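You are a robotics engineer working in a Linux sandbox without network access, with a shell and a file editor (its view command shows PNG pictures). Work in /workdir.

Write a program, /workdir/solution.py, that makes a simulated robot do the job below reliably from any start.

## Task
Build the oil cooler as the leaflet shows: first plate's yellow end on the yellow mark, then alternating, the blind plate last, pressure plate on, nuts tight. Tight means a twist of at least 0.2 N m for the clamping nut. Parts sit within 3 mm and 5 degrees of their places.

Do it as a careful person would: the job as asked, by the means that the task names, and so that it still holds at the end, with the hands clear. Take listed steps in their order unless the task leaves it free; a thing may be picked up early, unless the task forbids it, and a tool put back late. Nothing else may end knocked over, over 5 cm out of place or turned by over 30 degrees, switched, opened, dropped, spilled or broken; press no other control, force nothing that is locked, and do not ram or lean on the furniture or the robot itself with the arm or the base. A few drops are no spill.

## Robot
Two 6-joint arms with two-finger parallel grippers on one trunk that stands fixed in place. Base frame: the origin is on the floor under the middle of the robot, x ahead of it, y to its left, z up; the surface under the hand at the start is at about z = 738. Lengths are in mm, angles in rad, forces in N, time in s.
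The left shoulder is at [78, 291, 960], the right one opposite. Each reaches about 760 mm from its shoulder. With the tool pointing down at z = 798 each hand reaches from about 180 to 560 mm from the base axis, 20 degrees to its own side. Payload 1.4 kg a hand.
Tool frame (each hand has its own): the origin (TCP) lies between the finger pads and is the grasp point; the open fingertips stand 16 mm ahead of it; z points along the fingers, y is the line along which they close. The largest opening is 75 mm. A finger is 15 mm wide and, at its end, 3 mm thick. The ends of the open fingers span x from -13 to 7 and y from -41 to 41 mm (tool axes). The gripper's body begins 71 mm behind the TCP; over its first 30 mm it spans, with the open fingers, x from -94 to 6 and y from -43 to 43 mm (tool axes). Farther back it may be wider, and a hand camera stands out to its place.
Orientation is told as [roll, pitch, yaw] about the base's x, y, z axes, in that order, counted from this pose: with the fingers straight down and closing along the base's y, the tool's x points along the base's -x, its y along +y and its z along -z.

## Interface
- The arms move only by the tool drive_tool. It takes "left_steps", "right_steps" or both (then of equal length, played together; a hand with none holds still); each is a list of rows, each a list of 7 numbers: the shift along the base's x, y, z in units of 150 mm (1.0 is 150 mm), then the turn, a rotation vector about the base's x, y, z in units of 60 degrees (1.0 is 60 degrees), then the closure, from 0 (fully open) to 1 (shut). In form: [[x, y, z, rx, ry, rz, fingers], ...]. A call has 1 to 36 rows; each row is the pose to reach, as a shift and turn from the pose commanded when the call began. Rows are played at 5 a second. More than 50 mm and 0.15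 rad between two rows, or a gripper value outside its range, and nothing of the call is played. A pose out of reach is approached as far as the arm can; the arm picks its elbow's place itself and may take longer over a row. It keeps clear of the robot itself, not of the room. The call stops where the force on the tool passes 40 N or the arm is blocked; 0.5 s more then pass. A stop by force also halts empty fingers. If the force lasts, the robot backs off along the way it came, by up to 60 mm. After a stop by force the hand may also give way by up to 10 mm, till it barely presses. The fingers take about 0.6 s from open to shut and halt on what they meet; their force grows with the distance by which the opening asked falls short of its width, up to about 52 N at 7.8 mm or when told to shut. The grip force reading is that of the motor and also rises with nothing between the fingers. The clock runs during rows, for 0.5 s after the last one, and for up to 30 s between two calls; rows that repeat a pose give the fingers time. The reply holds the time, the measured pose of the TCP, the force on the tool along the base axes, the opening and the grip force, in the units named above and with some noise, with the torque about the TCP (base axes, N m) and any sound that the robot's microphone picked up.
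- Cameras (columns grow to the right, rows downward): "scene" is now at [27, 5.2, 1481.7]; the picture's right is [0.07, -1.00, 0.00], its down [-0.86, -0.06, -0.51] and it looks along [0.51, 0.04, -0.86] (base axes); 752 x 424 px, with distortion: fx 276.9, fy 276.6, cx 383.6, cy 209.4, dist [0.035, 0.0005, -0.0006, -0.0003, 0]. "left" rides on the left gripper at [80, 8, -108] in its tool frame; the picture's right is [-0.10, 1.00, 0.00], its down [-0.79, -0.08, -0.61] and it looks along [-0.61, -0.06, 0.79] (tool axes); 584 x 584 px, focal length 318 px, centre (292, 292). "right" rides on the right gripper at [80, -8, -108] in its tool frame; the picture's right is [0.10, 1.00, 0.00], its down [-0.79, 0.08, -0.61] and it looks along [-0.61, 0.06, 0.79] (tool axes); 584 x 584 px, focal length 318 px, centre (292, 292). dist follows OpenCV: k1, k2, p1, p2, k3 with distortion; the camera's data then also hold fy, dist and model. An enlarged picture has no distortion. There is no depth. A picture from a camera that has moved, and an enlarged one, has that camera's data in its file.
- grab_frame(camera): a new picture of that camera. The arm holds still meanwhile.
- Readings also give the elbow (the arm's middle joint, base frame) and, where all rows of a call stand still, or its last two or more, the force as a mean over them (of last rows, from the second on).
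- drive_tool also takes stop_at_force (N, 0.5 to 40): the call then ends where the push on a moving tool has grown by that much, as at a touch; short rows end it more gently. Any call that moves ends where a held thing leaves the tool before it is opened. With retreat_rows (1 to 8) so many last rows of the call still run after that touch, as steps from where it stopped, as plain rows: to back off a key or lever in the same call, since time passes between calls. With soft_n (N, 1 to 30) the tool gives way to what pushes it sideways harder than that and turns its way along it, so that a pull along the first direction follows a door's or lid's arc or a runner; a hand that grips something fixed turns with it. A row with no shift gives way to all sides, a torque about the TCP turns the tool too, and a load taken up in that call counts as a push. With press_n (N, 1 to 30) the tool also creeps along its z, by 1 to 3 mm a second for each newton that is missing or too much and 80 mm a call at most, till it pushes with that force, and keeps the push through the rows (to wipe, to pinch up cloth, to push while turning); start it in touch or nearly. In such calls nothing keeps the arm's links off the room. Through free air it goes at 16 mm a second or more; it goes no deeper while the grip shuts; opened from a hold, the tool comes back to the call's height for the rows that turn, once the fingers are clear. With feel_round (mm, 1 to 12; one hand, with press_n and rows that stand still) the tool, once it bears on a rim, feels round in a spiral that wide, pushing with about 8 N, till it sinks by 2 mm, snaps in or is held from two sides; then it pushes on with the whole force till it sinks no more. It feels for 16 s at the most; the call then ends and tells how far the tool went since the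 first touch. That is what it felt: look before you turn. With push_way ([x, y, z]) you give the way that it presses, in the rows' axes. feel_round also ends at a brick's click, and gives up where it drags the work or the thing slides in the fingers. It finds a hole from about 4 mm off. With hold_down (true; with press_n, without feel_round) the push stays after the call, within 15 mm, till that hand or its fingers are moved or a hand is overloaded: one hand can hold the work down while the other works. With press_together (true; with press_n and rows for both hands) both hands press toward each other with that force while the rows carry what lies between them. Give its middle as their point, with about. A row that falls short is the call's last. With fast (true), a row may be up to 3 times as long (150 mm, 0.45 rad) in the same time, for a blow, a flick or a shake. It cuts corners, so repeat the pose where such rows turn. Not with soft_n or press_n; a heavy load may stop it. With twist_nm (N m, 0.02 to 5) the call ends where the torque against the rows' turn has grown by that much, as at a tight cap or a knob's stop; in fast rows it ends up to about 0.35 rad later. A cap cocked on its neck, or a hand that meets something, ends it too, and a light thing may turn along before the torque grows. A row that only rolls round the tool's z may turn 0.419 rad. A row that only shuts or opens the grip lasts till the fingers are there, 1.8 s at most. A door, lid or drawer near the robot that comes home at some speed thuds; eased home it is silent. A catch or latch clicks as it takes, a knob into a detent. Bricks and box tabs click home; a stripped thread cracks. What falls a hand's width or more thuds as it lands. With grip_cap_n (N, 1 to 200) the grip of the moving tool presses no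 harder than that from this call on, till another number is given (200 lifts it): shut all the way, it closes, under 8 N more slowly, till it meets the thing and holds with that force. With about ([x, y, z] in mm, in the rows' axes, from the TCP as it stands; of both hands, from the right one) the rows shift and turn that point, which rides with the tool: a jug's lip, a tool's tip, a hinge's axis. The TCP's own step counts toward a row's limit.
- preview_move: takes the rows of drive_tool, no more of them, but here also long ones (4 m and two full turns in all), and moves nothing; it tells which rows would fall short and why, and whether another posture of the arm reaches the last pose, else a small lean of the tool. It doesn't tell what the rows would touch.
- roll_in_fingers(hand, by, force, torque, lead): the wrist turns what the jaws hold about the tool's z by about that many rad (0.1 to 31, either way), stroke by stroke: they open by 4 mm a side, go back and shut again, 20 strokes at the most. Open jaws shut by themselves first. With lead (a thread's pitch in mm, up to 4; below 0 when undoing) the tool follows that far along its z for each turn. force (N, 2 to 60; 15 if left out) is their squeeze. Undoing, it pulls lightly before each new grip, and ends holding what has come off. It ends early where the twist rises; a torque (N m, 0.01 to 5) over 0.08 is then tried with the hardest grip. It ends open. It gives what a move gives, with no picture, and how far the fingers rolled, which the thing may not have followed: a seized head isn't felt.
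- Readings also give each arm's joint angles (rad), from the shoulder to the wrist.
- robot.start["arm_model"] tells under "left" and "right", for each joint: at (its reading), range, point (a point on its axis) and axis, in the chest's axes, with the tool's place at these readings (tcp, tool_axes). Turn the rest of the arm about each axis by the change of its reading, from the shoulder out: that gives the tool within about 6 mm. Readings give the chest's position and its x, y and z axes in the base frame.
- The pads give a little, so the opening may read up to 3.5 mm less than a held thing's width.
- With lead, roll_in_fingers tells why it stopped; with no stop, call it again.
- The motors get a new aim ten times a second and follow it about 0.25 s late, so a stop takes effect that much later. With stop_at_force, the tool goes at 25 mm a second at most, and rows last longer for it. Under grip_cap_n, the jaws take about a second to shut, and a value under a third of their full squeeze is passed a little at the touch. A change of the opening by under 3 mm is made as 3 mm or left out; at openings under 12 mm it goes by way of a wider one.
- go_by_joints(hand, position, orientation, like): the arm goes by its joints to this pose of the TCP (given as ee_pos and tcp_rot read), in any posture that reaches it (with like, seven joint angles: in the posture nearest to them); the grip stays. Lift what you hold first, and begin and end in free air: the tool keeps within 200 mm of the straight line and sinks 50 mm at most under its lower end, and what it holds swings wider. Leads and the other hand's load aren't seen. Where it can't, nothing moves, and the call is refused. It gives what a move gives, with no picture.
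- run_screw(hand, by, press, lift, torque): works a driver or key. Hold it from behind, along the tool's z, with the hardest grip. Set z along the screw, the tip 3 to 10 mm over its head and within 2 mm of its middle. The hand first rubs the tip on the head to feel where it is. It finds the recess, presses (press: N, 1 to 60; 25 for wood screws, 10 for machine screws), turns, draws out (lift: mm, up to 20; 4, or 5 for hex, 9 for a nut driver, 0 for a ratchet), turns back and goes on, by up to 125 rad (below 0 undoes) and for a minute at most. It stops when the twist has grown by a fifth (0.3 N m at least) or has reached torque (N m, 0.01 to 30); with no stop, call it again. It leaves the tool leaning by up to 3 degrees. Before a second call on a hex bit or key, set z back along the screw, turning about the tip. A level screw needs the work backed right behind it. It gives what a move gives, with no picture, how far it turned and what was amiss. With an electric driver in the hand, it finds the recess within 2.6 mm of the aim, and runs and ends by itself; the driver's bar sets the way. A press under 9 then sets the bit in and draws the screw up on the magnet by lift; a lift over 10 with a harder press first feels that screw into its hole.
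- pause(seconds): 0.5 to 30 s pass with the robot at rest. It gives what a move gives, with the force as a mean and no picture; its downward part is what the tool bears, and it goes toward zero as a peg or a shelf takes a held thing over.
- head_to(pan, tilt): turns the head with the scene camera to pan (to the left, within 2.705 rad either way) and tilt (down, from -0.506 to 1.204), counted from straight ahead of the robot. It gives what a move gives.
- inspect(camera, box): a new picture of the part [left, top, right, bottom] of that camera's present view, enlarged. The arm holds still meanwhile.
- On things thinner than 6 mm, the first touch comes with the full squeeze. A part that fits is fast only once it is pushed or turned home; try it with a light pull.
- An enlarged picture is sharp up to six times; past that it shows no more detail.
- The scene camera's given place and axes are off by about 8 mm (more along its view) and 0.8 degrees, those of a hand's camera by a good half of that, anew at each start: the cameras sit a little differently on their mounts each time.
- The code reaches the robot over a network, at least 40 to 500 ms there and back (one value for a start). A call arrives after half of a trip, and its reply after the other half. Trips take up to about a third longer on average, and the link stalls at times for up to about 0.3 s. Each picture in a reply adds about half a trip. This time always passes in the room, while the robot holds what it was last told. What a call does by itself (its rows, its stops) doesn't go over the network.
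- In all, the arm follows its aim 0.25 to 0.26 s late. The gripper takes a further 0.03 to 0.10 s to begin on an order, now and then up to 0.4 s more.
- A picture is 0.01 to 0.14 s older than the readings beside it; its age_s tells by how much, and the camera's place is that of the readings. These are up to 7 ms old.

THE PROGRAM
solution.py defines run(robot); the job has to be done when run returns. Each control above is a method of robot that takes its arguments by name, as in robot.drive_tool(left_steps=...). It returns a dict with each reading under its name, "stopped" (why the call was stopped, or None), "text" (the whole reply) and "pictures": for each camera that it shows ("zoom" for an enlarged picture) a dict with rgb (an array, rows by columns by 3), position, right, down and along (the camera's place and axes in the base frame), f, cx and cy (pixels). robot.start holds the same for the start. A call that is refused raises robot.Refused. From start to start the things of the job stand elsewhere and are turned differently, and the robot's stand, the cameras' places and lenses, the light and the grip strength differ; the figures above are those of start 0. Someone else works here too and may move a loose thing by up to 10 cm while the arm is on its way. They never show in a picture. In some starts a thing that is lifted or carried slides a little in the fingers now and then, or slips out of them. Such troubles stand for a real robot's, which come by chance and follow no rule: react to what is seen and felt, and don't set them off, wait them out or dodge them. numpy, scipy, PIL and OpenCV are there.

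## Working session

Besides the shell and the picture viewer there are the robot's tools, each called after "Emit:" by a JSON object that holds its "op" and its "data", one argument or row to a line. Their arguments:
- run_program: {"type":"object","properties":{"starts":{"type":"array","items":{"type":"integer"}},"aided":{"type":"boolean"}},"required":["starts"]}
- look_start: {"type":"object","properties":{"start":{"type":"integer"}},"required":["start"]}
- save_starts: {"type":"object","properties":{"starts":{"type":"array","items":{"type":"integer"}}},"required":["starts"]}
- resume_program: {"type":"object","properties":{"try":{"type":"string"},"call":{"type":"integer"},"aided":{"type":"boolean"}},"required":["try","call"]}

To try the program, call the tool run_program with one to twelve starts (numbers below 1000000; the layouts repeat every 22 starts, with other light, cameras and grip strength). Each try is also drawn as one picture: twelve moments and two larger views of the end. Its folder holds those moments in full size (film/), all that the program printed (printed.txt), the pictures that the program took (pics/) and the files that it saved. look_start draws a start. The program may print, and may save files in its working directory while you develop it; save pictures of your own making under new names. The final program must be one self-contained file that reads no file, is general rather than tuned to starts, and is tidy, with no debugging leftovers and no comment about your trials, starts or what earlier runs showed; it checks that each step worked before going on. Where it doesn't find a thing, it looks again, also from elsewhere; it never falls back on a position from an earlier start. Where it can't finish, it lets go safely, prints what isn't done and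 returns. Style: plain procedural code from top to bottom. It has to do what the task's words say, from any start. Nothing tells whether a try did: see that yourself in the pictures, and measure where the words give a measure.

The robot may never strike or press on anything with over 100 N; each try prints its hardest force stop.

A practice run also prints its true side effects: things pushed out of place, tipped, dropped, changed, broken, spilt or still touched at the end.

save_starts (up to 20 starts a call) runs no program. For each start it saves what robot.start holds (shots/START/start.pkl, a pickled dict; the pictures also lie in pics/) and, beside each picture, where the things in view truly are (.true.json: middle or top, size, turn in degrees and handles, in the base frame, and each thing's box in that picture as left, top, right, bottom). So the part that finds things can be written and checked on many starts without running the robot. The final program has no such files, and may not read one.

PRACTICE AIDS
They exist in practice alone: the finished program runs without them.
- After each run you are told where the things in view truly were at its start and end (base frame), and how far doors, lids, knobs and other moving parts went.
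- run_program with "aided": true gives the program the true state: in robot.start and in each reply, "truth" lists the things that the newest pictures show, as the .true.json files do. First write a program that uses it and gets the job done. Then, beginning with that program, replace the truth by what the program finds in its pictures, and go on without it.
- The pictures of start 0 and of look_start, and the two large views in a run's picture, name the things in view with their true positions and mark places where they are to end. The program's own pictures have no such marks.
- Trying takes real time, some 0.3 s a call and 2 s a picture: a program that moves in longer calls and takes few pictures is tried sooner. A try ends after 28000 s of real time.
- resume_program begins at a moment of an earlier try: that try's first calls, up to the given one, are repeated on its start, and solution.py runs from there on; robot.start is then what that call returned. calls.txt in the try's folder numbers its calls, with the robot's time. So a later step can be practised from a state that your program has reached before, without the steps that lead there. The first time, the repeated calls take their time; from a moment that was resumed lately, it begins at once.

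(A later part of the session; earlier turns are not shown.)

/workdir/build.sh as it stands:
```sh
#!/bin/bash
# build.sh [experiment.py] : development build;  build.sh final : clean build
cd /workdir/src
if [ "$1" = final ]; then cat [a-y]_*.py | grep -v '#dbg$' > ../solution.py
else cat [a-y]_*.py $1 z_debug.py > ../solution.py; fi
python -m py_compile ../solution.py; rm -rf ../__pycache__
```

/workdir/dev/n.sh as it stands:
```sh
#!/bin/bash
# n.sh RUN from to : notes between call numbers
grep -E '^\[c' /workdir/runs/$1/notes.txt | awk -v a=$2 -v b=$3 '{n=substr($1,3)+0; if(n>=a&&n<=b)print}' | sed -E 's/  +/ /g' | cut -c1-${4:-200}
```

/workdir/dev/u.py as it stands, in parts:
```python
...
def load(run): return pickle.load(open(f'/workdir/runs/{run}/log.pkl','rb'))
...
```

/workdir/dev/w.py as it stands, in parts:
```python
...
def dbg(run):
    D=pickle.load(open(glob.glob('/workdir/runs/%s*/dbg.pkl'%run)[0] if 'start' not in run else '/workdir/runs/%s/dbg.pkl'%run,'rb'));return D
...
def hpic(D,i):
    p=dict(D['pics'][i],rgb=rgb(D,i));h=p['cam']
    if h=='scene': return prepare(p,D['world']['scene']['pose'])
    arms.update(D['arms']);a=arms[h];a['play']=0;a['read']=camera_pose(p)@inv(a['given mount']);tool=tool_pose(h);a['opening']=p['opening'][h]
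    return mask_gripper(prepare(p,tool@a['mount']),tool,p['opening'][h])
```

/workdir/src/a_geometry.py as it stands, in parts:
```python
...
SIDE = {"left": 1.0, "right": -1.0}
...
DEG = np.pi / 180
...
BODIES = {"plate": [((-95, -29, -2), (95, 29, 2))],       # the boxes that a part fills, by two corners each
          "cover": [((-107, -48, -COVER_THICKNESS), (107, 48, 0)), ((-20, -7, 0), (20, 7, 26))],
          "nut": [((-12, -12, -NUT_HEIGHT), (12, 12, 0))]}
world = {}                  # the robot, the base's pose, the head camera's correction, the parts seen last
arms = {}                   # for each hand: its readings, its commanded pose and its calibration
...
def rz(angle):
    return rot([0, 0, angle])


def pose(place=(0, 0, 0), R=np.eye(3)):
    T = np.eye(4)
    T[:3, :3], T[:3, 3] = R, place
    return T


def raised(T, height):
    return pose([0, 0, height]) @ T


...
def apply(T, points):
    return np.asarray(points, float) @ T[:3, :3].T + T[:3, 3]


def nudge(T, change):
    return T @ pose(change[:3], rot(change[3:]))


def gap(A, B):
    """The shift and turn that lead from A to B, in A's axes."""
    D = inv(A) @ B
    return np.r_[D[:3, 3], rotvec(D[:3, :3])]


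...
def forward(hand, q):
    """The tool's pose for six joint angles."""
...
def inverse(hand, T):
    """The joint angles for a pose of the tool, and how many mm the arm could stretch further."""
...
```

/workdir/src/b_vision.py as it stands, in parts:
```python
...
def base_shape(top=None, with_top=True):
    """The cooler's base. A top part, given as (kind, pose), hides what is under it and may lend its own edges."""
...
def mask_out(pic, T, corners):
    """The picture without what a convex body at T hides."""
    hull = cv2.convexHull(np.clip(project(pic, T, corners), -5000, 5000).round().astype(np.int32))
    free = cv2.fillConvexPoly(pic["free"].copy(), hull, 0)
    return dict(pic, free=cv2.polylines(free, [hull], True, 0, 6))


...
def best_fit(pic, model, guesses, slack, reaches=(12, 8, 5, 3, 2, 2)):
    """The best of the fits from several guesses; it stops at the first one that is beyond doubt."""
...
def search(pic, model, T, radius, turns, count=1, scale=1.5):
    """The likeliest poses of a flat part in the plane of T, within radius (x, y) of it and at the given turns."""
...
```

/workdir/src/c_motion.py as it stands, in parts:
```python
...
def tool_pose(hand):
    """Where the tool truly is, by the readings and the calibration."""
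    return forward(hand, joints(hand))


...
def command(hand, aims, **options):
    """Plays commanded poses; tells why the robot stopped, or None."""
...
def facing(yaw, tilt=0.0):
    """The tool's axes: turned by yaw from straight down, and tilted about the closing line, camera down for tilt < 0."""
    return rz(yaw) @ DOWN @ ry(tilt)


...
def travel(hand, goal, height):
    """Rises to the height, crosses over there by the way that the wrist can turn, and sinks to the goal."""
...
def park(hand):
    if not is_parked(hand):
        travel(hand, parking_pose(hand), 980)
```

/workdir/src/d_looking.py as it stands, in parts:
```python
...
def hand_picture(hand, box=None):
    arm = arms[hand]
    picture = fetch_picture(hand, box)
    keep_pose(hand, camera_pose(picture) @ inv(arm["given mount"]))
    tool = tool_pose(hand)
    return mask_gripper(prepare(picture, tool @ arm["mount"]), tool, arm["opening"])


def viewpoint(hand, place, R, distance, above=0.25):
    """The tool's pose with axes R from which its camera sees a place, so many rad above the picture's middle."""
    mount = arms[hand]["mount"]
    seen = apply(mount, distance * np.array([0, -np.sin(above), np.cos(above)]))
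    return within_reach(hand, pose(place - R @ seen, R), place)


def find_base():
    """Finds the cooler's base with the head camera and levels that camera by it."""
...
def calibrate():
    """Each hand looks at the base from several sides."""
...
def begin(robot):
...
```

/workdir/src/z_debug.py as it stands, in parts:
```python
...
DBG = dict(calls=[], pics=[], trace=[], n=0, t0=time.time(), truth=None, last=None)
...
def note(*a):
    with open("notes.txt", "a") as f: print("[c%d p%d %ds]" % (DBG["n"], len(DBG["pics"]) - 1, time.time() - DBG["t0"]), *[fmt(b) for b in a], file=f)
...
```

View /workdir/dev/a.png

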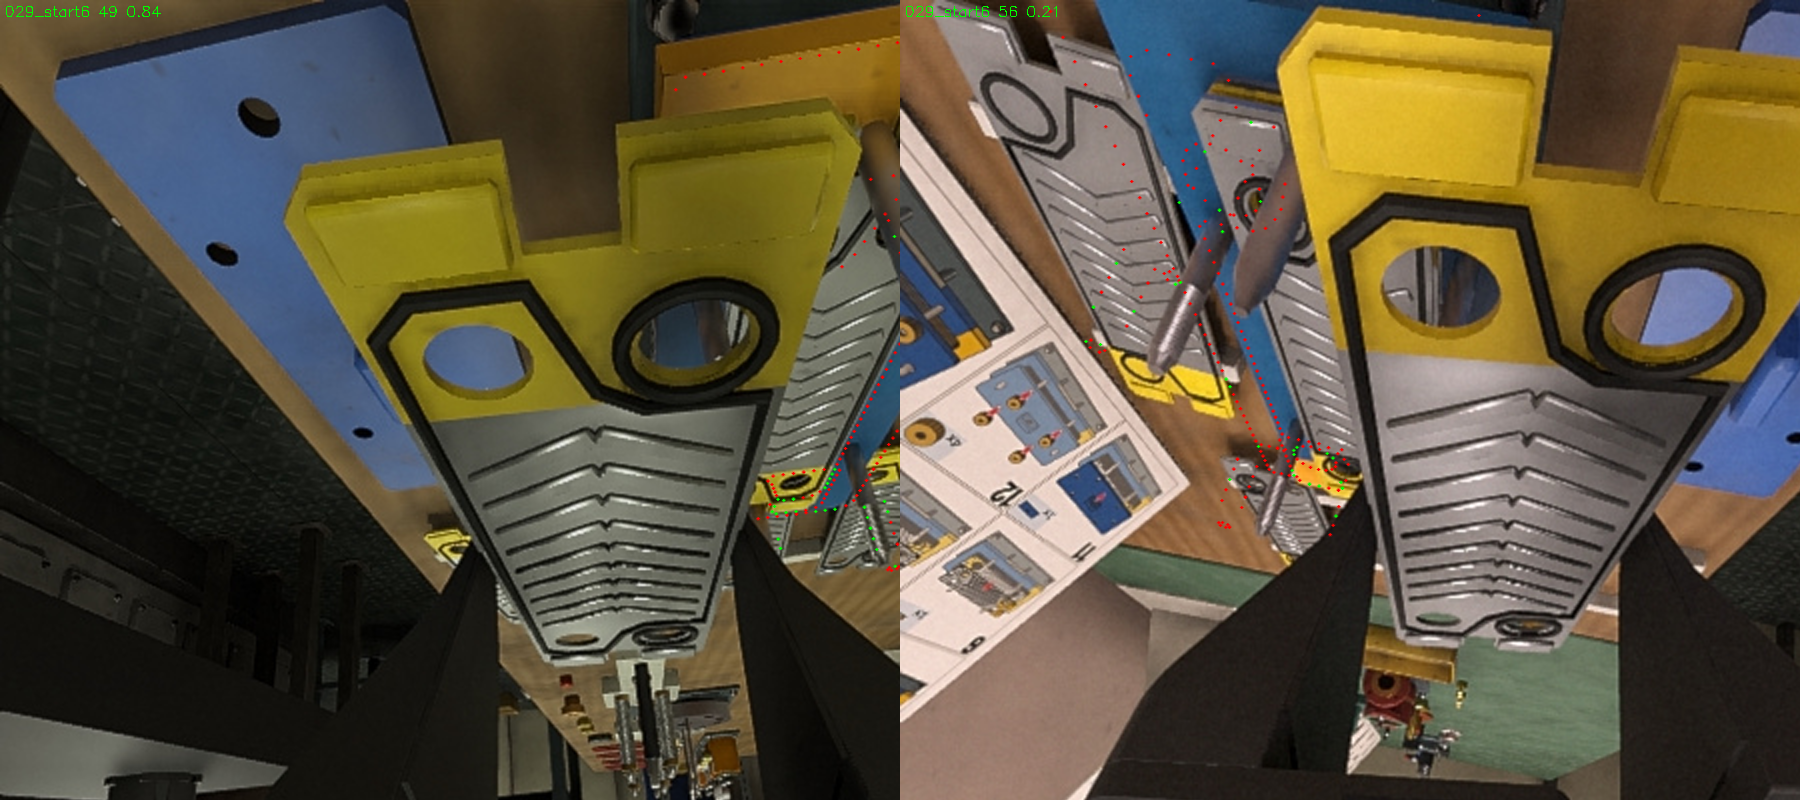

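```bash
cd /workdir/dev && ./n.sh 029_start6 0 100 330 | grep -E 'view|calib|fingers|PLAN|lying|base' | cut -c1-330; for r in 029_start12 029_start5 029_start7 029_start9 029_start10; do grep calibration ../runs/$r/notes.txt | tail -1 | sed -E 's/  +/ /g'| cut -c1-330; done
```

```text
[c9 p3 9s] fingers left [-5.13 5.47 7.74 -0. -0. 0. ] 0.97
[c10 p4 10s] view left 0.91 [ 8.35 13.32 8.73 0.03 -0.03 0.04]
[c10 p4 10s] calibration 0.48 [539.88 40.43 795.44] (([ 0.22 0.14 -0.07 -2.06 -1.12 -1.33], [-5.09 0.65 -8.23], ([-0.27 0.08 0.72])), ([0. 0. 0. 0. 0. 0.], [-0. 0. 0.], ()))
[c12 p5 11s] fingers left [-5.15 5.46 7.84 -0. -0. 0. ] 0.92
[c13 p6 12s] view left 0.85 [ 0.84 1.14 1.14 0. -0. 0.01]
[c13 p6 12s] calibration 0.56 [536.98 41.2 798.84] (([ 0.25 -0.34 0.12 -1.65 -1.14 -1.27], [-5.1 0.52 -8.64], ([-0.09 0.04 0.35], [-0.11 0.03 0.45])), ([0. 0. 0. 0. 0. 0.], [-0. 0. 0.], ()))
[c15 p7 14s] view left 0.94 [-0.16 1.55 -0.13 0.01 0. -0. ]
[c15 p7 14s] calibration 0.55 [537.43 40.9 800.03] (([ 0.26 -0.54 0.18 -1.87 -1.19 -1.32], [-5.24 1.35 -8.65], ([-0. 0.1 0.37], [-0.02 0.08 0.46])), ([0. 0. 0. 0. 0. 0.], [-0. 0. 0.], ()))
[c17 p8 16s] view left 0.95 [-1.79 1.17 1.08 -0.01 0. 0. ]
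[c17 p8 16s] calibration 0.86 [538.29 44.49 800.7 ] (([-0.35 -0.49 -0.14 -1.48 -1.46 -2.14], [-4.96 0.96 -8.28], ([ 0. -0.02 0.85], [-0.01 -0.04 0.95])), ([0. 0. 0. 0. 0. 0.], [-0. 0. 0.], ()))
[c19 p9 19s] view left 0.96 [ 1.04 -1.85 -0.08 0. 0.01 -0. ]
[c19 p9 20s] calibration 1.39 [539.11 45.27 798.44] (([-0.36 -0.3 -0.1 -1.63 -1.38 -2.33], [-5.16 -0.22 -8.28], ([0.67 0.1 1.38], [0.66 0.09 1.47])), ([0. 0. 0. 0. 0. 0.], [-0. 0. 0.], ()))
[c22 p10 24s] fingers right [ 5.35 5.32 6.8 -0. 0. 0. ] 0.93
[c23 p11 25s] view right 0.92 [ 8.07 -14.98 14.48 -0.06 -0.04 -0.03]
[c23 p11 25s] calibration 1.40 [534.93 37.18 797.24] (([ 0.6 -0.29 0.13 -1.86 -1.38 -2.28], [-5.15 -0.32 -8.25], ([0.72 0.08 1.45], [0.7 0.07 1.55])), ([-0.36 0.61 0.3 3.05 0.11 -1.35], [-5.56 8.3 -2. ], ([-0.06 0.06 0.43])))
[c25 p12 27s] fingers right [ 5.38 5.32 6.64 -0. 0. 0. ] 0.95
[c26 p13 27s] view right 0.90 [ 6.93 9.67 0.68 -0. -0. 0.01]
[c26 p13 28s] calibration 6.04 [534.25 37.07 799.5 ] (([ 0.65 -0.4 -0.15 -1.49 -1.36 -2.2 ], [-5.14 -0.15 -8.28], ([0.62 0.1 1.34], [0.6 0.09 1.43])), ([-0.96 0.57 -0.37 2.94 -0.16 -1.78], [-4.86 9.08 -1.7 ], ([ 0.79 -0.07 1.28], [ 0.82 -0.07 1.12])))
[c28 p14 30s] view right 0.89 [-4.55 -7.86 0.94 -0.03 0.01 -0.01]
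[c28 p14 30s] calibration 6.90 [531.71 32.59 799.22] (([ 1.19 -0.41 -0.08 -1.54 -1.36 -2.2 ], [-5.14 -0.18 -8.28], ([0.63 0.09 1.35], [0.62 0.08 1.45])), ([-0.93 0.53 -0.26 4.38 0.13 -1.46], [-5.36 6.61 -0.91], ([-0.86 -0.13 1.42], [-0.82 -0.13 1.26])))
[c30 p15 32s] view right 0.94 [ 1.5 0.41 1.52 -0. 0. -0. ]
[c30 p15 32s] calibration 6.59 [532.34 32.67 797.96] (([ 1.16 -0.35 0.08 -1.78 -1.33 -2.05], [-5.12 -0.26 -8.21], ([0.67 0.08 1.47], [0.66 0.07 1.56])), ([-1.15 0.79 -0.48 4.41 -0.07 -1.6 ], [-5.48 6.35 -0.52], ([-0.92 0.06 1.84], [-0.89 0.06 1.69])))
[c32 p16 35s] view right 0.93 [-9. -9.29 -1.28 -0. -0. -0.01]
[c32 p16 36s] calibration 9.62 [533.46 31.28 792.1 ] (([ 1.24 -0.08 0.86 -2.83 -1.32 -1.93], [-5.09 -0.66 -8.05], ([0.9 0.03 1.84], [0.88 0.02 1.94])), ([-1.01 0.81 0.07 3.89 -0.17 -2.34], [-4.37 2.43 0.4 ], ([ 1.58 -0.56 5.02], [ 1.61 -0.55 4.87])))
[c48 p31 115s] PLAN plate [0. 0. 2.] [539.83 289.74 755.73 -0.09 0.05 91.54] left [ 5.48 -0. 6.06 180. 31. -0. ] 
[c50 p32 119s] lying plate [ 1.12 2.11 -2.99 0.36 -0.32 -0.24] 0.91
[c54 p33 121s] lying plate [-0.13 -0.37 0.64 0.14 0.04 0.06] 0.90
[c63 p35 134s] base [ 1.26 2.4 -1. 0.04 0.08 -0.11] 0.87
[c80 p38 157s] base [ 0.54 0.86 -0.22 0.06 0.13 -0.14] 0.85
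[c80 p38 157s] PLAN plate [0. 0. 6.] [451.9 287.31 755.87 -0.05 0.08 91.49] left [ -5.48 0. 6.06 180. 31. 180. ] 
[c82 p39 162s] lying plate [ 2.43 1.96 -1.31 0.21 -0.38 -0.15] 0.95
[c86 p40 164s] lying plate [-0.35 -0.23 0.26 0.05 -0.1 -0.04] 0.91
[c93 p42 182s] base [ 0.27 3.18 -0.69 0.01 0.06 -0.24] 0.80
[c32 p16 40s] calibration 4.17 [536.32 59.15 796.21] (([ 0.44 0.6 -1.65 -2.6 -1.55 2.18], [ 1.23 -1.83 2.38], ([ 0.82 -0.19 1.18], [ 0.8 -0.17 1.22])), ([-0.05 -0.26 -0.22 -1.87 1.37 -4.24], [ 0.19 1.38 -0.35], ([0.24 0.03 1.35], [0.25 0.02 1.19])))
[c32 p16 40s] calibration 3.11 [527.46 10.8 805.45] (([ 0.15 -0.63 0.6 0.62 -1.62 -1.3 ], [ 4.58 0.46 -9.29], ([0.27 0.07 1.5 ], [0.24 0.09 1.43])), ([-0.06 -0.06 -0.34 2.6 0.53 -3.74], [-1.51 -6.53 14.99], ([0.61 0.22 2.78], [0.51 0.15 2.92])))
[c32 p16 43s] calibration 1.90 [534.34 -3.01 787.18] (([ 0.89 -0.33 0.54 -0.55 0.69 0.72], [-3.13 0.64 -2.5 ], ([ 0.75 -0.03 1.92], [ 0.79 -0.06 1.95])), ([-0.91 0.19 -0.02 2.21 -0.31 -0.73], [ 0.23 -2.67 -6.36], ([1.06 0.07 1.71], [0.99 0.03 1.84])))
[c32 p16 37s] calibration 2.50 [521.87 75.4 798.11] (([-0.9 0.12 -0.36 2.42 0.58 -0.44], [ 3.06 2.66 -1.49], ([1.27 0.42 2.31], [1.28 0.53 2.23])), ([ 1.06 -0.25 0.25 -1.02 0.27 2.39], [ 1.13 -0.49 2.02], ([0.56 0.19 1.22], [0.59 0.22 1.09])))
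[c32 p16 39s] calibration 1.79 [510.23 132.24 795.23] (([-0.8 -0.58 0.02 1.35 -2.06 -1.59], [ 2.89 0.77 -6. ], ([0.31 0.09 1.71], [0.3 0.06 1.75])), ([-0.79 -0.34 0.39 1.39 -1.88 2.42], [-2.56 -0.36 -0.8 ], ([1.04 0.4 0.71], [1.03 0.32 0.62])))
```

```bash
cd /workdir/dev; grep -l -i 'play' t*.py; python - <<'E'
from w import *
D=dbg('029_start6')
for n in range(20,33):
    name,k,r=D['calls'][n]
    print(n+1,name,len(k.get('right_steps',[])),r.get('time_s'),r.get('right_joint angles'),r.get('right_ee_pos'))
print({k:v for k,v in D['pics'][13].items() if k not in('rgb','truth')})
print([t for t in D['pics'][13]['truth'] if 'cooler' in t['name'] or 'base' in t['name']][:2])
E
```

```text
21 drive_tool 18 37.1 [0.583, 0.906, 0.0, 0.553, 1.412, 1.518, 0.236] [456.0, -15.8, 967.7]
22 grab_frame 0 None None None
23 grab_frame 0 None None None
24 drive_tool 5 39.4 [0.644, 0.819, 0.0, 0.675, 1.325, 1.595, 0.141] [448.6, -6.3, 977.5]
25 grab_frame 0 None None None
26 grab_frame 0 None None None
27 drive_tool 11 42.9 [0.555, 0.902, 0.0, 0.62, 1.297, 1.431, -0.995] [511.9, -35.5, 956.9]
28 grab_frame 0 None None None
29 drive_tool 7 45.4 [0.831, 1.028, 0.0, 0.545, 1.346, 1.902, -0.874] [468.9, 20.6, 934.4]
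30 grab_frame 0 None None None
31 drive_tool 25 51.5 [0.374, 1.087, 0.0, 0.55, 1.349, 1.108, 1.222] [502.6, -6.8, 922.4]
32 grab_frame 0 None None None
33 drive_tool 20 56.7 [-0.911, 0.058, 0.0, 1.66, 1.342, 1.574, -0.89] [202.9, -541.2, 1005.2]
{'position': array([ 356.2,  -66.4, 1055.7]), 'right': array([-0.56,  0.83, -0.01]), 'down': array([0.45, 0.32, 0.83]), 'along': array([ 0.69,  0.46, -0.55]), 'f': 318.3, 'cx': 292.0, 'cy': 292.0, 'age_s': 0.045, 'cam': 'right', 'call': 26, 'opening': {'left': 74.9, 'right': 74.9}}
[]
```

```bash
cd /workdir/dev && cat > t37.py <<'E'
# collects views of the base for calibration studies -> cal/RUN.pkl
from w import *
import os
os.makedirs('cal',exist_ok=True)
for run in sys.argv[1:]:
    if os.path.exists('cal/%s.pkl'%run): continue
    try: D=dbg(run)
    except Exception as e: print(run,e);continue
    world.update(D['world']);B=world['base'];V=[]
    def history(hand,call):
        J=[r[hand+'_joint angles'] for n,k,r in D['calls'][:call] if hand+'_joint angles' in r]
        return np.array(J)[-6:][:,[0,1,3,4,5,6]],[k for n,k,r in D['calls'][:call] if hand+'_steps' in k][-1][hand+'_steps']
    model=base_shape()
    hp=[i for i,p in enumerate(D['pics'][:20]) if p['cam']!='scene'][:14]
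    for i in [hp[k] for k in (1,3,4,5,6,8,10,11,12,13)]:
        pic=hpic(D,i);h=pic['cam']
        guesses = itertools.chain([B], (T for height in (0, -20, 20) for T in search(pic, model, raised(B, height), (80, 80), np.arange(-12, 13, 2) * DEG, 1, 2.5)))
        T,q=best_fit(pic, model, guesses, (30, 30, 30, 0.1, 0.1, 0.1), (16, 12, 8, 8, 5, 3, 2, 2))
        V.append(dict(i=i,hand=h,q=inverse(h,arms[h]['read'])[0],seen=inv(pic['pose'])@T,quality=q,cal=True,hist=history(h,pic['call']),age=pic['age_s']))
    for t in [t for t in D['trace'] if t['tag']=='base'][:24]:
        i=t['pic']
        if D['pics'][i]['cam']=='scene': continue
        pic=hpic(D,i);h=pic['cam'];hd=[x for x in D['trace'] if x['tag']=='held' and x['pic']==i]
        if hd: pic=mask_out(pic,pic['pose']@inv(hd[0]['cam'])@hd[0]['T'],list(itertools.product(*zip(*BODIES[hd[0]['kind']][0]))))
        sh=pose([60,300*SIDE[h],0])
        T,q=best_fit(pic,t['model'],[sh@pose(R=rz(a))@inv(sh)@raised(B,z) for z in (0,-5,5) for a in (0,.01,-.01,.02,-.02,.03,-.03)],(20,20,20,.03,.03,.03),(12,10,6,4,3,2,2))
        V.append(dict(i=i,hand=h,q=inverse(h,arms[h]['read'])[0],seen=inv(pic['pose'])@T,quality=q,cal=False,held=hd and hd[0]['kind'],hist=history(h,pic['call']),age=pic['age_s']))
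    pickle.dump(dict(V=V,arms={h:{k:v for k,v in a.items() if k!='view'} for h,a in D['arms'].items()},base=B),open('cal/%s.pkl'%run,'wb'))
    print(run,len(V))
E
(python t37.py 029_start6 029_start12 029_start5 029_start7 029_start9 029_start10 & python t37.py 028_start4 028_start8 027_start3 025_start2 $(ls ../runs | grep -E '^02[0-4]') ; wait) 2>&1 | tail -30
cat > t38.py <<'E'
from w import *
def solve(C,V,free,sig):
    arms.update(C['arms']);n=len(V)
    spread = np.array([15, 15, 15, 0.015] + ([0.02] * 3 + [0.05, 0.05, 0.03] + [5] * 3 + [0.01] * 3) * 2)
    def f(x):
        y=x[:28]*spread;B=nudge(C['base'],[*y[:3],0,0,y[3]]);P=np.zeros((n,6));P[:,free]=x[28:].reshape(n,-1)*sig
        for arm, part in zip(arms.values(), y[4:].reshape(2, 12)): arm["offsets"], arm["mount"] = part[:6], nudge(arm["given mount"], part[6:])
        seen=[gap(B,forward(v['hand'],v['q']+arms[v['hand']]['offsets']+p)@arms[v['hand']]['mount']@v['seen'])/[0.8, 0.8, 0.5, 0.003, 0.003, 0.003] for v,p in zip(V,P)]
        f.P=P;f.seen=np.array(seen);f.B=B
        return np.concatenate([x]+seen+[apply(arm["mount"], tcp) / [1.2, 0.6, 1.5] for arm in arms.values() for tcp in arm["fingers"]])
    r=least_squares(f,np.zeros(28+n*len(free)));f(r.x);return f
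if __name__=='__main__':
  for run in sys.argv[1:]:
    C=pickle.load(open('cal/%s.pkl'%run,'rb'));V=[v for v in C['V'] if v['quality']>.65 and v.get('held')!='cover']
    f=solve(C,V,[0],0.01)
    print(run,f.B[:3,3],[a['offsets']/DEG for a in arms.values()])
    for v,p,s in sorted(zip(V,f.P,f.seen),key=lambda a:a[0]['hand']):
        print(v['hand'][0],'%3d'%v['i'],'%.2f'%v['quality'],'j1 %.3f turn %6.3f rows %2d'%(v['q'][0],[d for d in np.diff(v['hist'][0][:,0]) if d][-1],len(v['hist'][1])),'play %6.1f mrad'%(p[0]*1000),s.round(1),v['age'])
E
python t38.py 029_start6 029_start12
```

```text
029_start6 25
029_start12 33
029_start5 34
029_start7 34
029_start9 34
029_start10 34
028_start4 34
028_start8 34
027_start3 34
025_start2 30
020_start1 24
020_start2 20
021_start1 34
021_start2 34
Traceback (most recent call last):
  File "/workdir/dev/t37.py", line 15, in <module>
    for i in [hp[k] for k in (1,3,4,5,6,8,10,11,12,13)]:
              ~~^^^
IndexError: list index out of range
029_start6 [536.19  35.44 792.65] [array([ 0.66,  0.41, -0.24, -2.16, -1.33, -2.27]), array([-1.62,  2.94, -3.  ,  4.6 , -0.01, -2.14])]
l   4 0.90 j1 0.460 turn  1.388 rows 17 play    0.4 mrad [-0.4 -0.7 -0.4  0.7 -0.4  0.1] 0.048
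l   6 0.86 j1 0.459 turn -0.002 rows  5 play    0.7 mrad [-0.4 -0.5  1.4 -0.  -1.1  0.3] 0.044
l   7 0.95 j1 0.393 turn -0.066 rows 11 play    2.3 mrad [ 0.  -0.2 -0.3  0.7  0.2 -0.1] 0.036
l   8 0.92 j1 0.713 turn  0.319 rows  7 play   -1.2 mrad [-0.3  0.3  1.4  0.2 -0.2  0.9] 0.044
l   9 0.96 j1 0.213 turn -0.497 rows 25 play    3.7 mrad [ 0.2 -0.3 -1.   1.1  1.2 -0.5] 0.021
l  35 0.88 j1 0.363 turn  0.476 rows 13 play   -0.6 mrad [ 0.1  0.2 -0.2 -0.2  0.  -0.1] 0.032
l  38 0.86 j1 0.278 turn -0.123 rows  3 play    0.9 mrad [ 0.2 -0.1  0.2 -0.1  0.7 -0.3] 0.048
l  42 0.80 j1 0.367 turn  0.226 rows 31 play   -3.2 mrad [ 0.2  0.5  0.4 -0.3 -0.  -0. ] 0.046
l  45 0.79 j1 0.270 turn -0.129 rows  3 play    0.4 mrad [ 0.3  0.2 -0.6 -0.   0.7 -0.3] 0.028
l  49 0.85 j1 0.352 turn  0.505 rows 12 play   -1.4 mrad [ 0.1  0.4 -0.2 -0.3  0.1  0.1] 0.045
l  52 0.85 j1 0.275 turn -0.127 rows  3 play    0.7 mrad [ 0.1 -0.  -0.4  0.2  0.6 -0.2] 0.03
r  11 0.92 j1 0.583 turn  1.510 rows 18 play   16.3 mrad [-0.2 -1.3 -0.2 -0.2  0.4  1.5] 0.047
r  13 0.90 j1 0.643 turn  0.061 rows  5 play   -2.6 mrad [-1.9  2.8  0.7  0.7  0.5  0.1] 0.045
r  14 0.88 j1 0.555 turn -0.089 rows 11 play   15.9 mrad [-0.4 -0.9  0.3 -0.7  0.6  1.4] 0.05
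r  15 0.94 j1 0.831 turn  0.276 rows  7 play    8.5 mrad [-0.2  0.6  2.4 -0.9  1.7 -0.6] 0.048
r  16 0.93 j1 0.374 turn -0.457 rows 25 play   28.3 mrad [-0.2 -2.8 -1.6 -1.8 -2.7  2.9] 0.019
r  56 0.79 j1 0.541 turn  0.141 rows 30 play   -8.3 mrad [ 0.4  0.1 -0.2  0.5 -0.5 -0.6] 0.028
r  74 0.79 j1 0.544 turn  0.147 rows 30 play   -8.5 mrad [ 0.5  0.   0.1  0.2 -0.6 -0.7] 0.02
r  92 0.81 j1 0.544 turn  0.152 rows 30 play   -8.7 mrad [ 0.5 -0.1 -0.7  0.5 -0.8 -0.5] 0.036
r 110 0.79 j1 0.544 turn  0.154 rows 30 play   -7.1 mrad [ 0.3  0.3 -1.2  0.3 -0.7 -0.8] 0.044
r 128 0.78 j1 0.542 turn  0.146 rows 30 play   -7.2 mrad [ 0.3  0.1  0.5  0.1 -0.9 -0.3] 0.022
r 146 0.78 j1 0.545 turn  0.159 rows 30 play   -8.9 mrad [ 0.2  0.5  0.3  0.2 -0.4 -0.6] 0.039
r 163 0.81 j1 0.543 turn  0.159 rows 30 play   -8.1 mrad [ 0.3  0.2 -0.1  0.2 -0.4 -0.5] 0.027
r 180 0.78 j1 0.543 turn  0.159 rows 30 play   -8.4 mrad [ 0.3  0.2 -0.5  0.1 -0.6 -0.5] 0.039
r 197 0.78 j1 0.542 turn  0.163 rows 30 play   -8.2 mrad [ 0.1  0.4 -0.2  0.4 -0.6 -0.5] 0.048
029_start12 [543.56  60.2  778.25] [array([-0.16,  1.93,  0.06, -5.61, -1.68,  1.98]), array([-0.41,  1.94, -0.47, -3.69,  1.22, -4.52])]
l   4 0.87 j1 0.462 turn  1.381 rows 16 play   -1.4 mrad [-1.6 -2.7  0.6  1.4 -0.8  0.2] 0.022
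l   6 0.83 j1 0.433 turn -0.030 rows  5 play    0.6 mrad [-2.3 -3.8  0.2  2.  -2.1  0.5] 0.034
l   7 0.87 j1 0.355 turn -0.079 rows 11 play    4.0 mrad [-0.6 -0.8  2.3 -0.2 -0.1  0.5] 0.04
l   8 0.88 j1 0.686 turn  0.332 rows  7 play   -1.9 mrad [-0.7  1.6  1.9 -0.2 -1.5  2.7] 0.022
l   9 0.92 j1 0.188 turn -0.498 rows 24 play   11.0 mrad [ 2.4  3.7  1.3  1.   1.7 -0.5] 0.015
l  57 0.75 j1 0.308 turn  0.419 rows 12 play   -3.2 mrad [ 0.  -0.3 -0.5 -0.3 -0.2 -0.4] 0.028
l  60 0.83 j1 0.237 turn -0.128 rows  3 play    4.5 mrad [ 0.9  1.3  2.5 -0.9  0.7 -0.1] 0.017
l  64 0.73 j1 0.311 turn  0.161 rows 31 play   -6.6 mrad [ 0.1 -0.3 -1.  -0.4  1.1 -0.7] 0.037
l  67 0.74 j1 0.309 turn -0.059 rows  6 play   -1.7 mrad [-0.1 -0.4 -1.1  0.6  0.7 -0.3] 0.039
l  70 0.74 j1 0.304 turn -0.058 rows  6 play   -2.0 mrad [ 0.  -0.1 -0.5  0.1  0.3 -0.2] 0.031
l  73 0.73 j1 0.299 turn -0.063 rows  6 play   -1.2 mrad [ 0.1  0.  -0.8  0.1  0.  -0.2] 0.031
l  76 0.82 j1 0.228 turn -0.129 rows  3 play    4.1 mrad [ 0.6  1.2  1.2 -1.   0.3  0.2] 0.043
l  80 0.77 j1 0.305 turn  0.441 rows 12 play   -3.6 mrad [-0.3 -0.2 -1.1 -0.4  0.5  0.2] 0.033
l  83 0.85 j1 0.232 turn -0.133 rows  3 play    3.1 mrad [ 0.6  1.   0.4  0.1  0.3 -0.1] 0.034
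l  91 0.68 j1 0.302 turn -0.588 rows 14 play   -3.0 mrad [-0.3 -0.4 -0.5 -0.2 -0.   0.1] 0.038
l  94 0.70 j1 0.313 turn -0.056 rows  6 play   -1.2 mrad [ 0.2  0.1 -0.3 -0.3  0.2 -0.2] 0.043
l  97 0.73 j1 0.297 turn -0.063 rows  6 play   -1.8 mrad [-0.2 -0.2 -0.9  0.4  0.1  0.2] 0.047
l 100 0.83 j1 0.233 turn -0.131 rows  3 play    2.0 mrad [ 0.3  0.6 -0.2 -0.5  0.1  0.2] 0.04
l 115 0.73 j1 0.298 turn -0.587 rows 14 play   -2.5 mrad [ 0.2  0.6  1.2  1.3 -0.2  0.1] 0.027
l 118 0.84 j1 0.232 turn -0.129 rows  3 play    4.7 mrad [ 1.2  1.7  1.9 -1.3 -0.6 -0.4] 0.033
l 126 0.72 j1 0.310 turn  0.417 rows 12 play   -4.1 mrad [-0.8 -1.6 -3.5 -2.8  2.  -0.3] 0.035
l 129 0.82 j1 0.247 turn -0.129 rows  3 play    1.2 mrad [-0.  -0.3 -1.3  1.  -0.7 -0.2] 0.031
l 143 0.84 j1 0.229 turn -0.131 rows  3 play    2.1 mrad [ 0.5  0.6 -0.1 -0.9 -0.  -0.3] 0.041
l 161 0.70 j1 0.306 turn  0.413 rows 12 play   -4.0 mrad [-0.6 -1.3 -2.9 -1.   1.2 -0.3] 0.036
r  11 0.89 j1 0.600 turn  1.527 rows 18 play   -1.7 mrad [ 0.7 -1.2 -0.3  0.9  1.1  0.2] 0.023
r  13 0.88 j1 0.653 turn  0.054 rows  5 play   -2.0 mrad [ 0.8 -1.5  1.2  0.6  0.8  0.5] 0.027
r  14 0.89 j1 0.561 turn -0.094 rows 11 play    2.0 mrad [ 0.6 -1.  -0.2  0.6 -0.   0.2] 0.017
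r  15 0.95 j1 0.846 turn  0.286 rows  7 play   -3.1 mrad [ 0.   0.8  0.3  0.8 -0.2 -0.9] 0.035
r  16 0.95 j1 0.376 turn -0.471 rows 24 play    2.3 mrad [-1.3  1.9  1.4 -0.6  0.2 -0.1] 0.035
r 104 0.85 j1 0.589 turn  0.436 rows 12 play   -0.4 mrad [-0.3  0.7  1.4  0.3 -0.6 -0.3] 0.043
r 107 0.80 j1 0.480 turn -0.127 rows  3 play    1.1 mrad [-0.2  0.3 -2.9  0.2  0.  -0.1] 0.038
```

```bash
cd /workdir/dev && ls cal; cat > t39.py <<'E'
from t38 import *
for fn in sorted(glob.glob('cal/*.pkl')):
    C=pickle.load(open(fn,'rb'));V=[v for v in C['V'] if v['quality']>.65 and v.get('held')!='cover'][:24]
    f=solve(C,V,[0],0.01)
    for h in SIDE:
        I=[i for i,v in enumerate(V) if v['hand']==h]
        print(fn[4:-4].ljust(12),h[0],'res %.1f'%np.abs(f.seen[I]).max(),' '.join('%5.1f'%(f.P[i,0]*1000) for i in I[:14]))
E
python t39.py; ls ../runs | grep -E '^0(1[5-9]|2[0-6])' | tr '\n' ' '
```

```text
020_start1.pkl
020_start2.pkl
021_start1.pkl
021_start2.pkl
025_start2.pkl
027_start3.pkl
028_start4.pkl
028_start8.pkl
029_start10.pkl
029_start12.pkl
029_start5.pkl
029_start6.pkl
029_start7.pkl
029_start9.pkl
020_start1   l res 3.5  -1.6  -1.7   2.6  -1.0   2.6  -0.6   1.4  -3.7   1.5  -2.3   2.7  -1.4   2.3
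020_start1   r res 2.2  -1.8  -2.1   1.9  -2.7   4.3  -1.7   1.9  -4.2   1.5  -0.5   1.4
020_start2   l res 2.6  -0.7   2.7   2.0  -1.9   3.3  -1.3  -1.8  -3.2   0.6  -2.0   1.2  -0.6   1.2  -0.2
020_start2   r res 1.7  -1.6  -0.9   2.9  -0.6   3.7
021_start1   l res 2.1  -2.3  -2.0   2.8  -1.1   2.0  -1.3   2.4  -3.0   2.4  -1.9   2.2
021_start1   r res 2.3  -1.7  -2.1   1.9  -2.7   4.2  -1.6   1.7  -4.4   2.2   0.3   0.9  -1.4   0.9
021_start2   l res 2.9  -1.7   2.4   1.8  -2.0   2.6  -1.7   1.1  -2.9   0.1  -2.0   0.4  -0.5   1.1   0.4
021_start2   r res 1.4  -1.3  -0.7   2.9  -1.6   4.1
025_start2   l res 2.6  -1.7   2.7   2.0  -3.4   2.3  -0.8   0.1  -2.0   0.7  -1.6   0.4   1.5   1.1  -0.4
025_start2   r res 1.6  -1.5  -1.3   3.0  -0.9   4.0
027_start3   l res 2.3  -1.8   2.4   2.3  -3.8   2.4  -2.4   1.9  -3.9   1.7  -2.5   1.7  -3.7   1.9   0.9
027_start3   r res 2.4  -3.3  -2.5   1.1  -2.6   3.5
028_start4   l res 2.0  -1.7  -2.5   2.1  -3.9   3.2  -0.7   2.7  -3.6   2.5  -1.3   2.8
028_start4   r res 3.3  -0.9  -0.9   2.2  -2.4   4.3  -3.8   0.8  -0.7   3.0  -2.1   0.4   0.4   1.6
028_start8   l res 3.3  -1.8  -1.7   2.4  -2.5   4.7  -3.0   1.4  -4.4   1.9  -3.7   2.1  -4.1   1.4  -0.6
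028_start8   r res 2.3  -1.9  -1.0   2.3  -1.3   4.0  -2.8   1.9  -0.9   1.6
029_start10  l res 3.0  -1.6   2.1   1.3  -4.0   3.6  -2.3   0.1  -3.6   0.4  -1.8   0.4   0.6   1.3  -1.9
029_start10  r res 1.9  -2.9  -1.4   1.9  -2.3   0.5
029_start12  l res 3.7  -1.6   0.4   3.9  -1.7  10.8  -3.3   4.3  -6.7  -1.8  -2.2  -1.3   4.0  -3.8   3.0
029_start12  r res 1.6  -1.9  -2.2   2.7  -2.9   2.2   0.5
029_start5   l res 2.8  -1.5  -1.4   2.6  -1.6   4.2  -1.5   2.2  -3.3   2.1  -2.8   2.0  -2.6   1.9
029_start5   r res 5.4  -4.1  -2.9   5.7  -3.9   7.9  -1.3   0.1  -3.4   1.5  -0.1  -0.7
029_start6   l res 1.4   0.4   0.7   2.3  -1.2   3.7  -0.6   0.9  -3.2   0.4  -1.4   0.7
029_start6   r res 2.9  15.7  -3.2  15.2   7.9  27.8  -9.0  -9.1  -9.3  -7.7  -7.9  -9.5  -8.8  -9.0
029_start7   l res 1.9  -1.8  -1.8   2.1  -2.8   4.2  -1.8   2.1   0.1   1.6  -1.5   1.9  -0.8   2.2
029_start7   r res 2.3  -2.0  -2.0   2.0  -2.9   3.0  -1.2   2.4  -3.7   1.6  -3.7   2.3
029_start9   l res 2.4  -1.6  -3.5   0.8  -4.6   4.5  -1.5   0.9  -3.6   0.9  -2.3   0.3  -0.3   1.6   0.2
029_start9   r res 1.8  -0.9  -1.3   3.1  -1.3   4.1  -1.9   2.4
015_start0 016_start0 017_start0 018_start0 019_start0 020_start1 020_start2 021_start1 021_start2 022_start1 023_start1 024_start2 024_start7 025_start2 025_start7 026_start3 026_start5 026_start7 026_start8 
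```

```bash
cd /workdir/dev && cat > t40.py <<'E'
from t38 import *
for run,h in (('029_start6','right'),('029_start12','left'),('029_start5','right'),('028_start8','left')):
    C=pickle.load(open('cal/%s.pkl'%run,'rb'));V=[v for v in C['V'] if v['quality']>.65 and v.get('held')!='cover']
    V=[v for v in V if v['hand']!=h][:5]+[v for v in V if v['hand']==h][:9]
    for free in ([0],[0,1],[0,2],[0,3],[0,4],[0,5],[4],[3]):
        sig=np.array([0.01 if len(free)==1 else 0.003]+[0.01]*(len(free)-1))
        f=solve(C,V,free,sig)
        print(run,h[0],free,'chi %.0f max %.1f'%((f.seen[5:]**2).sum(),np.abs(f.seen[5:]).max()),(f.P[5:,free].T*1000).round(0).tolist())
E
python t40.py
```

```text
029_start6 r [0] chi 61 max 2.7 [[12.0, -7.0, 11.0, 4.0, 24.0, -13.0, -13.0, -13.0, -12.0]]
029_start6 r [0, 1] chi 72 max 4.1 [[10.0, -6.0, 12.0, 5.0, 17.0, -10.0, -10.0, -10.0, -9.0], [2.0, 1.0, 2.0, 7.0, 3.0, -1.0, -1.0, -1.0, -2.0]]
029_start6 r [0, 2] chi 71 max 3.3 [[10.0, -7.0, 12.0, 6.0, 17.0, -10.0, -10.0, -10.0, -9.0], [0.0, -2.0, 2.0, 6.0, 4.0, -4.0, -4.0, -4.0, -5.0]]
029_start6 r [0, 3] chi 56 max 2.6 [[9.0, -7.0, 12.0, 5.0, 18.0, -9.0, -10.0, -10.0, -8.0], [1.0, -4.0, 2.0, -0.0, 9.0, -1.0, -0.0, -1.0, -2.0]]
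029_start6 r [0, 4] chi 52 max 2.7 [[7.0, -6.0, 8.0, 0.0, 17.0, -7.0, -7.0, -7.0, -6.0], [-12.0, -4.0, -3.0, -5.0, -14.0, 10.0, 10.0, 10.0, 9.0]]
029_start6 r [0, 5] chi 68 max 3.5 [[10.0, -6.0, 12.0, 4.0, 20.0, -10.0, -10.0, -10.0, -9.0], [0.0, -0.0, 3.0, -3.0, 3.0, -2.0, -1.0, -2.0, -3.0]]
029_start6 r [4] chi 285 max 6.7 [[-22.0, 1.0, -13.0, -6.0, -30.0, 18.0, 18.0, 18.0, 16.0]]
029_start6 r [3] chi 595 max 10.2 [[-9.0, -14.0, 8.0, 3.0, -2.0, 4.0, 5.0, 4.0, 4.0]]
029_start12 l [0] chi 99 max 3.4 [[-2.0, -0.0, 3.0, -2.0, 10.0, -4.0, 4.0, -7.0, -2.0]]
029_start12 l [0, 1] chi 47 max 1.9 [[-1.0, 0.0, 3.0, 1.0, 6.0, -3.0, 2.0, -6.0, -2.0], [2.0, -3.0, 3.0, 7.0, 5.0, -7.0, 3.0, -7.0, -7.0]]
029_start12 l [0, 2] chi 78 max 2.7 [[-2.0, 0.0, 3.0, -1.0, 7.0, -3.0, 2.0, -6.0, -2.0], [4.0, 1.0, 5.0, 7.0, 2.0, -4.0, 3.0, -5.0, -5.0]]
029_start12 l [0, 3] chi 77 max 2.7 [[-2.0, 0.0, 3.0, -2.0, 8.0, -3.0, 3.0, -6.0, -2.0], [1.0, 3.0, 2.0, -1.0, -8.0, 0.0, -1.0, 0.0, -1.0]]
029_start12 l [0, 4] chi 97 max 3.1 [[-2.0, -1.0, 3.0, -2.0, 8.0, -4.0, 4.0, -6.0, -2.0], [1.0, -1.0, -0.0, -3.0, 3.0, -2.0, 1.0, 1.0, -0.0]]
029_start12 l [0, 5] chi 97 max 3.1 [[-3.0, -1.0, 3.0, -3.0, 8.0, -2.0, 4.0, -5.0, -1.0], [0.0, -1.0, -0.0, -6.0, 0.0, 3.0, 2.0, 5.0, 1.0]]
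029_start12 l [4] chi 167 max 5.4 [[2.0, -1.0, -4.0, -1.0, -4.0, 2.0, -2.0, 6.0, 1.0]]
029_start12 l [3] chi 158 max 5.0 [[-2.0, -0.0, 5.0, 3.0, -12.0, 1.0, 2.0, 1.0, 0.0]]
029_start5 r [0] chi 89 max 4.5 [[-4.0, -3.0, 6.0, -4.0, 8.0, -1.0, 0.0, -3.0, 1.0]]
029_start5 r [0, 1] chi 59 max 3.4 [[-3.0, -2.0, 5.0, -4.0, 6.0, -1.0, -0.0, -2.0, 1.0], [-1.0, 1.0, 1.0, 4.0, -3.0, 2.0, -1.0, -2.0, -1.0]]
029_start5 r [0, 2] chi 73 max 3.5 [[-3.0, -2.0, 5.0, -3.0, 6.0, -1.0, -0.0, -2.0, 1.0], [-2.0, -0.0, 1.0, 7.0, -3.0, -0.0, -0.0, -2.0, -1.0]]
029_start5 r [0, 3] chi 84 max 4.5 [[-3.0, -2.0, 5.0, -3.0, 6.0, -1.0, -0.0, -3.0, 1.0], [-2.0, -1.0, 2.0, 5.0, 0.0, -3.0, 1.0, -0.0, 1.0]]
029_start5 r [0, 4] chi 90 max 4.3 [[-3.0, -2.0, 4.0, -4.0, 6.0, -0.0, 0.0, -2.0, 1.0], [1.0, -0.0, -0.0, -1.0, -5.0, 2.0, 1.0, 3.0, 0.0]]
029_start5 r [0, 5] chi 86 max 4.6 [[-3.0, -2.0, 5.0, -3.0, 7.0, -2.0, -0.0, -3.0, 1.0], [1.0, 3.0, -0.0, -2.0, -1.0, -6.0, -0.0, -0.0, -1.0]]
029_start5 r [4] chi 127 max 4.1 [[3.0, 1.0, -5.0, 2.0, -9.0, 2.0, 1.0, 5.0, -1.0]]
029_start5 r [3] chi 138 max 4.0 [[-5.0, -4.0, 3.0, 7.0, -2.0, -3.0, 3.0, 0.0, 3.0]]
028_start8 l [0] chi 27 max 2.5 [[-2.0, -2.0, 2.0, -3.0, 5.0, -3.0, 1.0, -4.0, 2.0]]
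028_start8 l [0, 1] chi 11 max 1.0 [[-1.0, -1.0, 2.0, -2.0, 4.0, -2.0, 1.0, -3.0, 2.0], [1.0, 3.0, -0.0, 2.0, -2.0, -2.0, -0.0, -2.0, -0.0]]
028_start8 l [0, 2] chi 12 max 1.2 [[-1.0, -1.0, 2.0, -2.0, 5.0, -2.0, 1.0, -3.0, 1.0], [1.0, 3.0, 0.0, 2.0, -3.0, -2.0, 0.0, -1.0, 0.0]]
028_start8 l [0, 3] chi 20 max 2.0 [[-1.0, -1.0, 2.0, -2.0, 4.0, -2.0, 1.0, -3.0, 2.0], [-0.0, 2.0, 1.0, -0.0, -4.0, -1.0, 1.0, -0.0, 1.0]]
028_start8 l [0, 4] chi 26 max 2.6 [[-0.0, -0.0, 1.0, -2.0, 4.0, -2.0, 1.0, -3.0, 1.0], [3.0, 3.0, -3.0, 0.0, 1.0, -1.0, -2.0, -0.0, -2.0]]
028_start8 l [0, 5] chi 26 max 2.6 [[-2.0, -2.0, 3.0, -2.0, 3.0, -2.0, 2.0, -3.0, 2.0], [-1.0, -1.0, 3.0, -2.0, -2.0, 1.0, 2.0, 2.0, 2.0]]
028_start8 l [4] chi 41 max 2.6 [[4.0, 3.0, -4.0, 1.0, -1.0, 1.0, -3.0, 2.0, -3.0]]
028_start8 l [3] chi 42 max 1.8 [[-2.0, 1.0, 3.0, 2.0, -7.0, -1.0, 2.0, 0.0, 2.0]]
```

```bash
cd /workdir && cat > dev/e13.py <<'E'

def run(robot):
    begin(robot)
    for hand in SIDE: park(hand)
    find_base(); calibrate()
    model, out = base_shape(), []
    for hand, s in SIDE.items():
        base, arm = world["base"], arms[hand]
        travel(hand, viewpoint(hand, base[:3, 3], facing(s * -90 * DEG, -20 * DEG), 330), base[2, 3] + 130)
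        q0 = inverse(hand, arm["aim"])[0]
        res = []
        for k in range(6):
            pair = []
            for sign in (1, -1):
                d = np.eye(6)[k] * sign * 0.07
                command(hand, [forward(hand, q0 + d * f) for f in (0.5, 1, 1, 0.85, 0.7, 0.55, 0.4, 0.3, 0.2, 0.1, 0)])
                pic = hand_picture(hand)
                sh = pose([60, 300 * s, 0])
                T, quality = best_fit(pic, model, [sh @ pose(R=rz(a)) @ inv(sh) @ raised(base, z) for z in (0, -6, 6) for a in (0, .012, -.012, .024, -.024)], (30, 30, 30, 0.1, 0.1, 0.1), (16, 12, 8, 8, 5, 3, 2, 2))
                read = inverse(hand, arm["read"])[0]
                true = inverse(hand, base @ inv(T) @ tool_pose(hand))[0]
                pair.append(true - read - arm["offsets"])
                out.append(dict(hand=hand, k=k, sign=sign, q=read, seen=inv(pic["pose"]) @ T, quality=quality))
            note("PLAY", hand, k, (pair[0] - pair[1]) * 500, quality)
            res.append((pair[0] - pair[1])[k] * 500)
        note("ALL", hand, np.array(res))
        park(hand)
    DBG["out"] = out
E
./build.sh ../dev/e13.py
```

```text
(no output)
```

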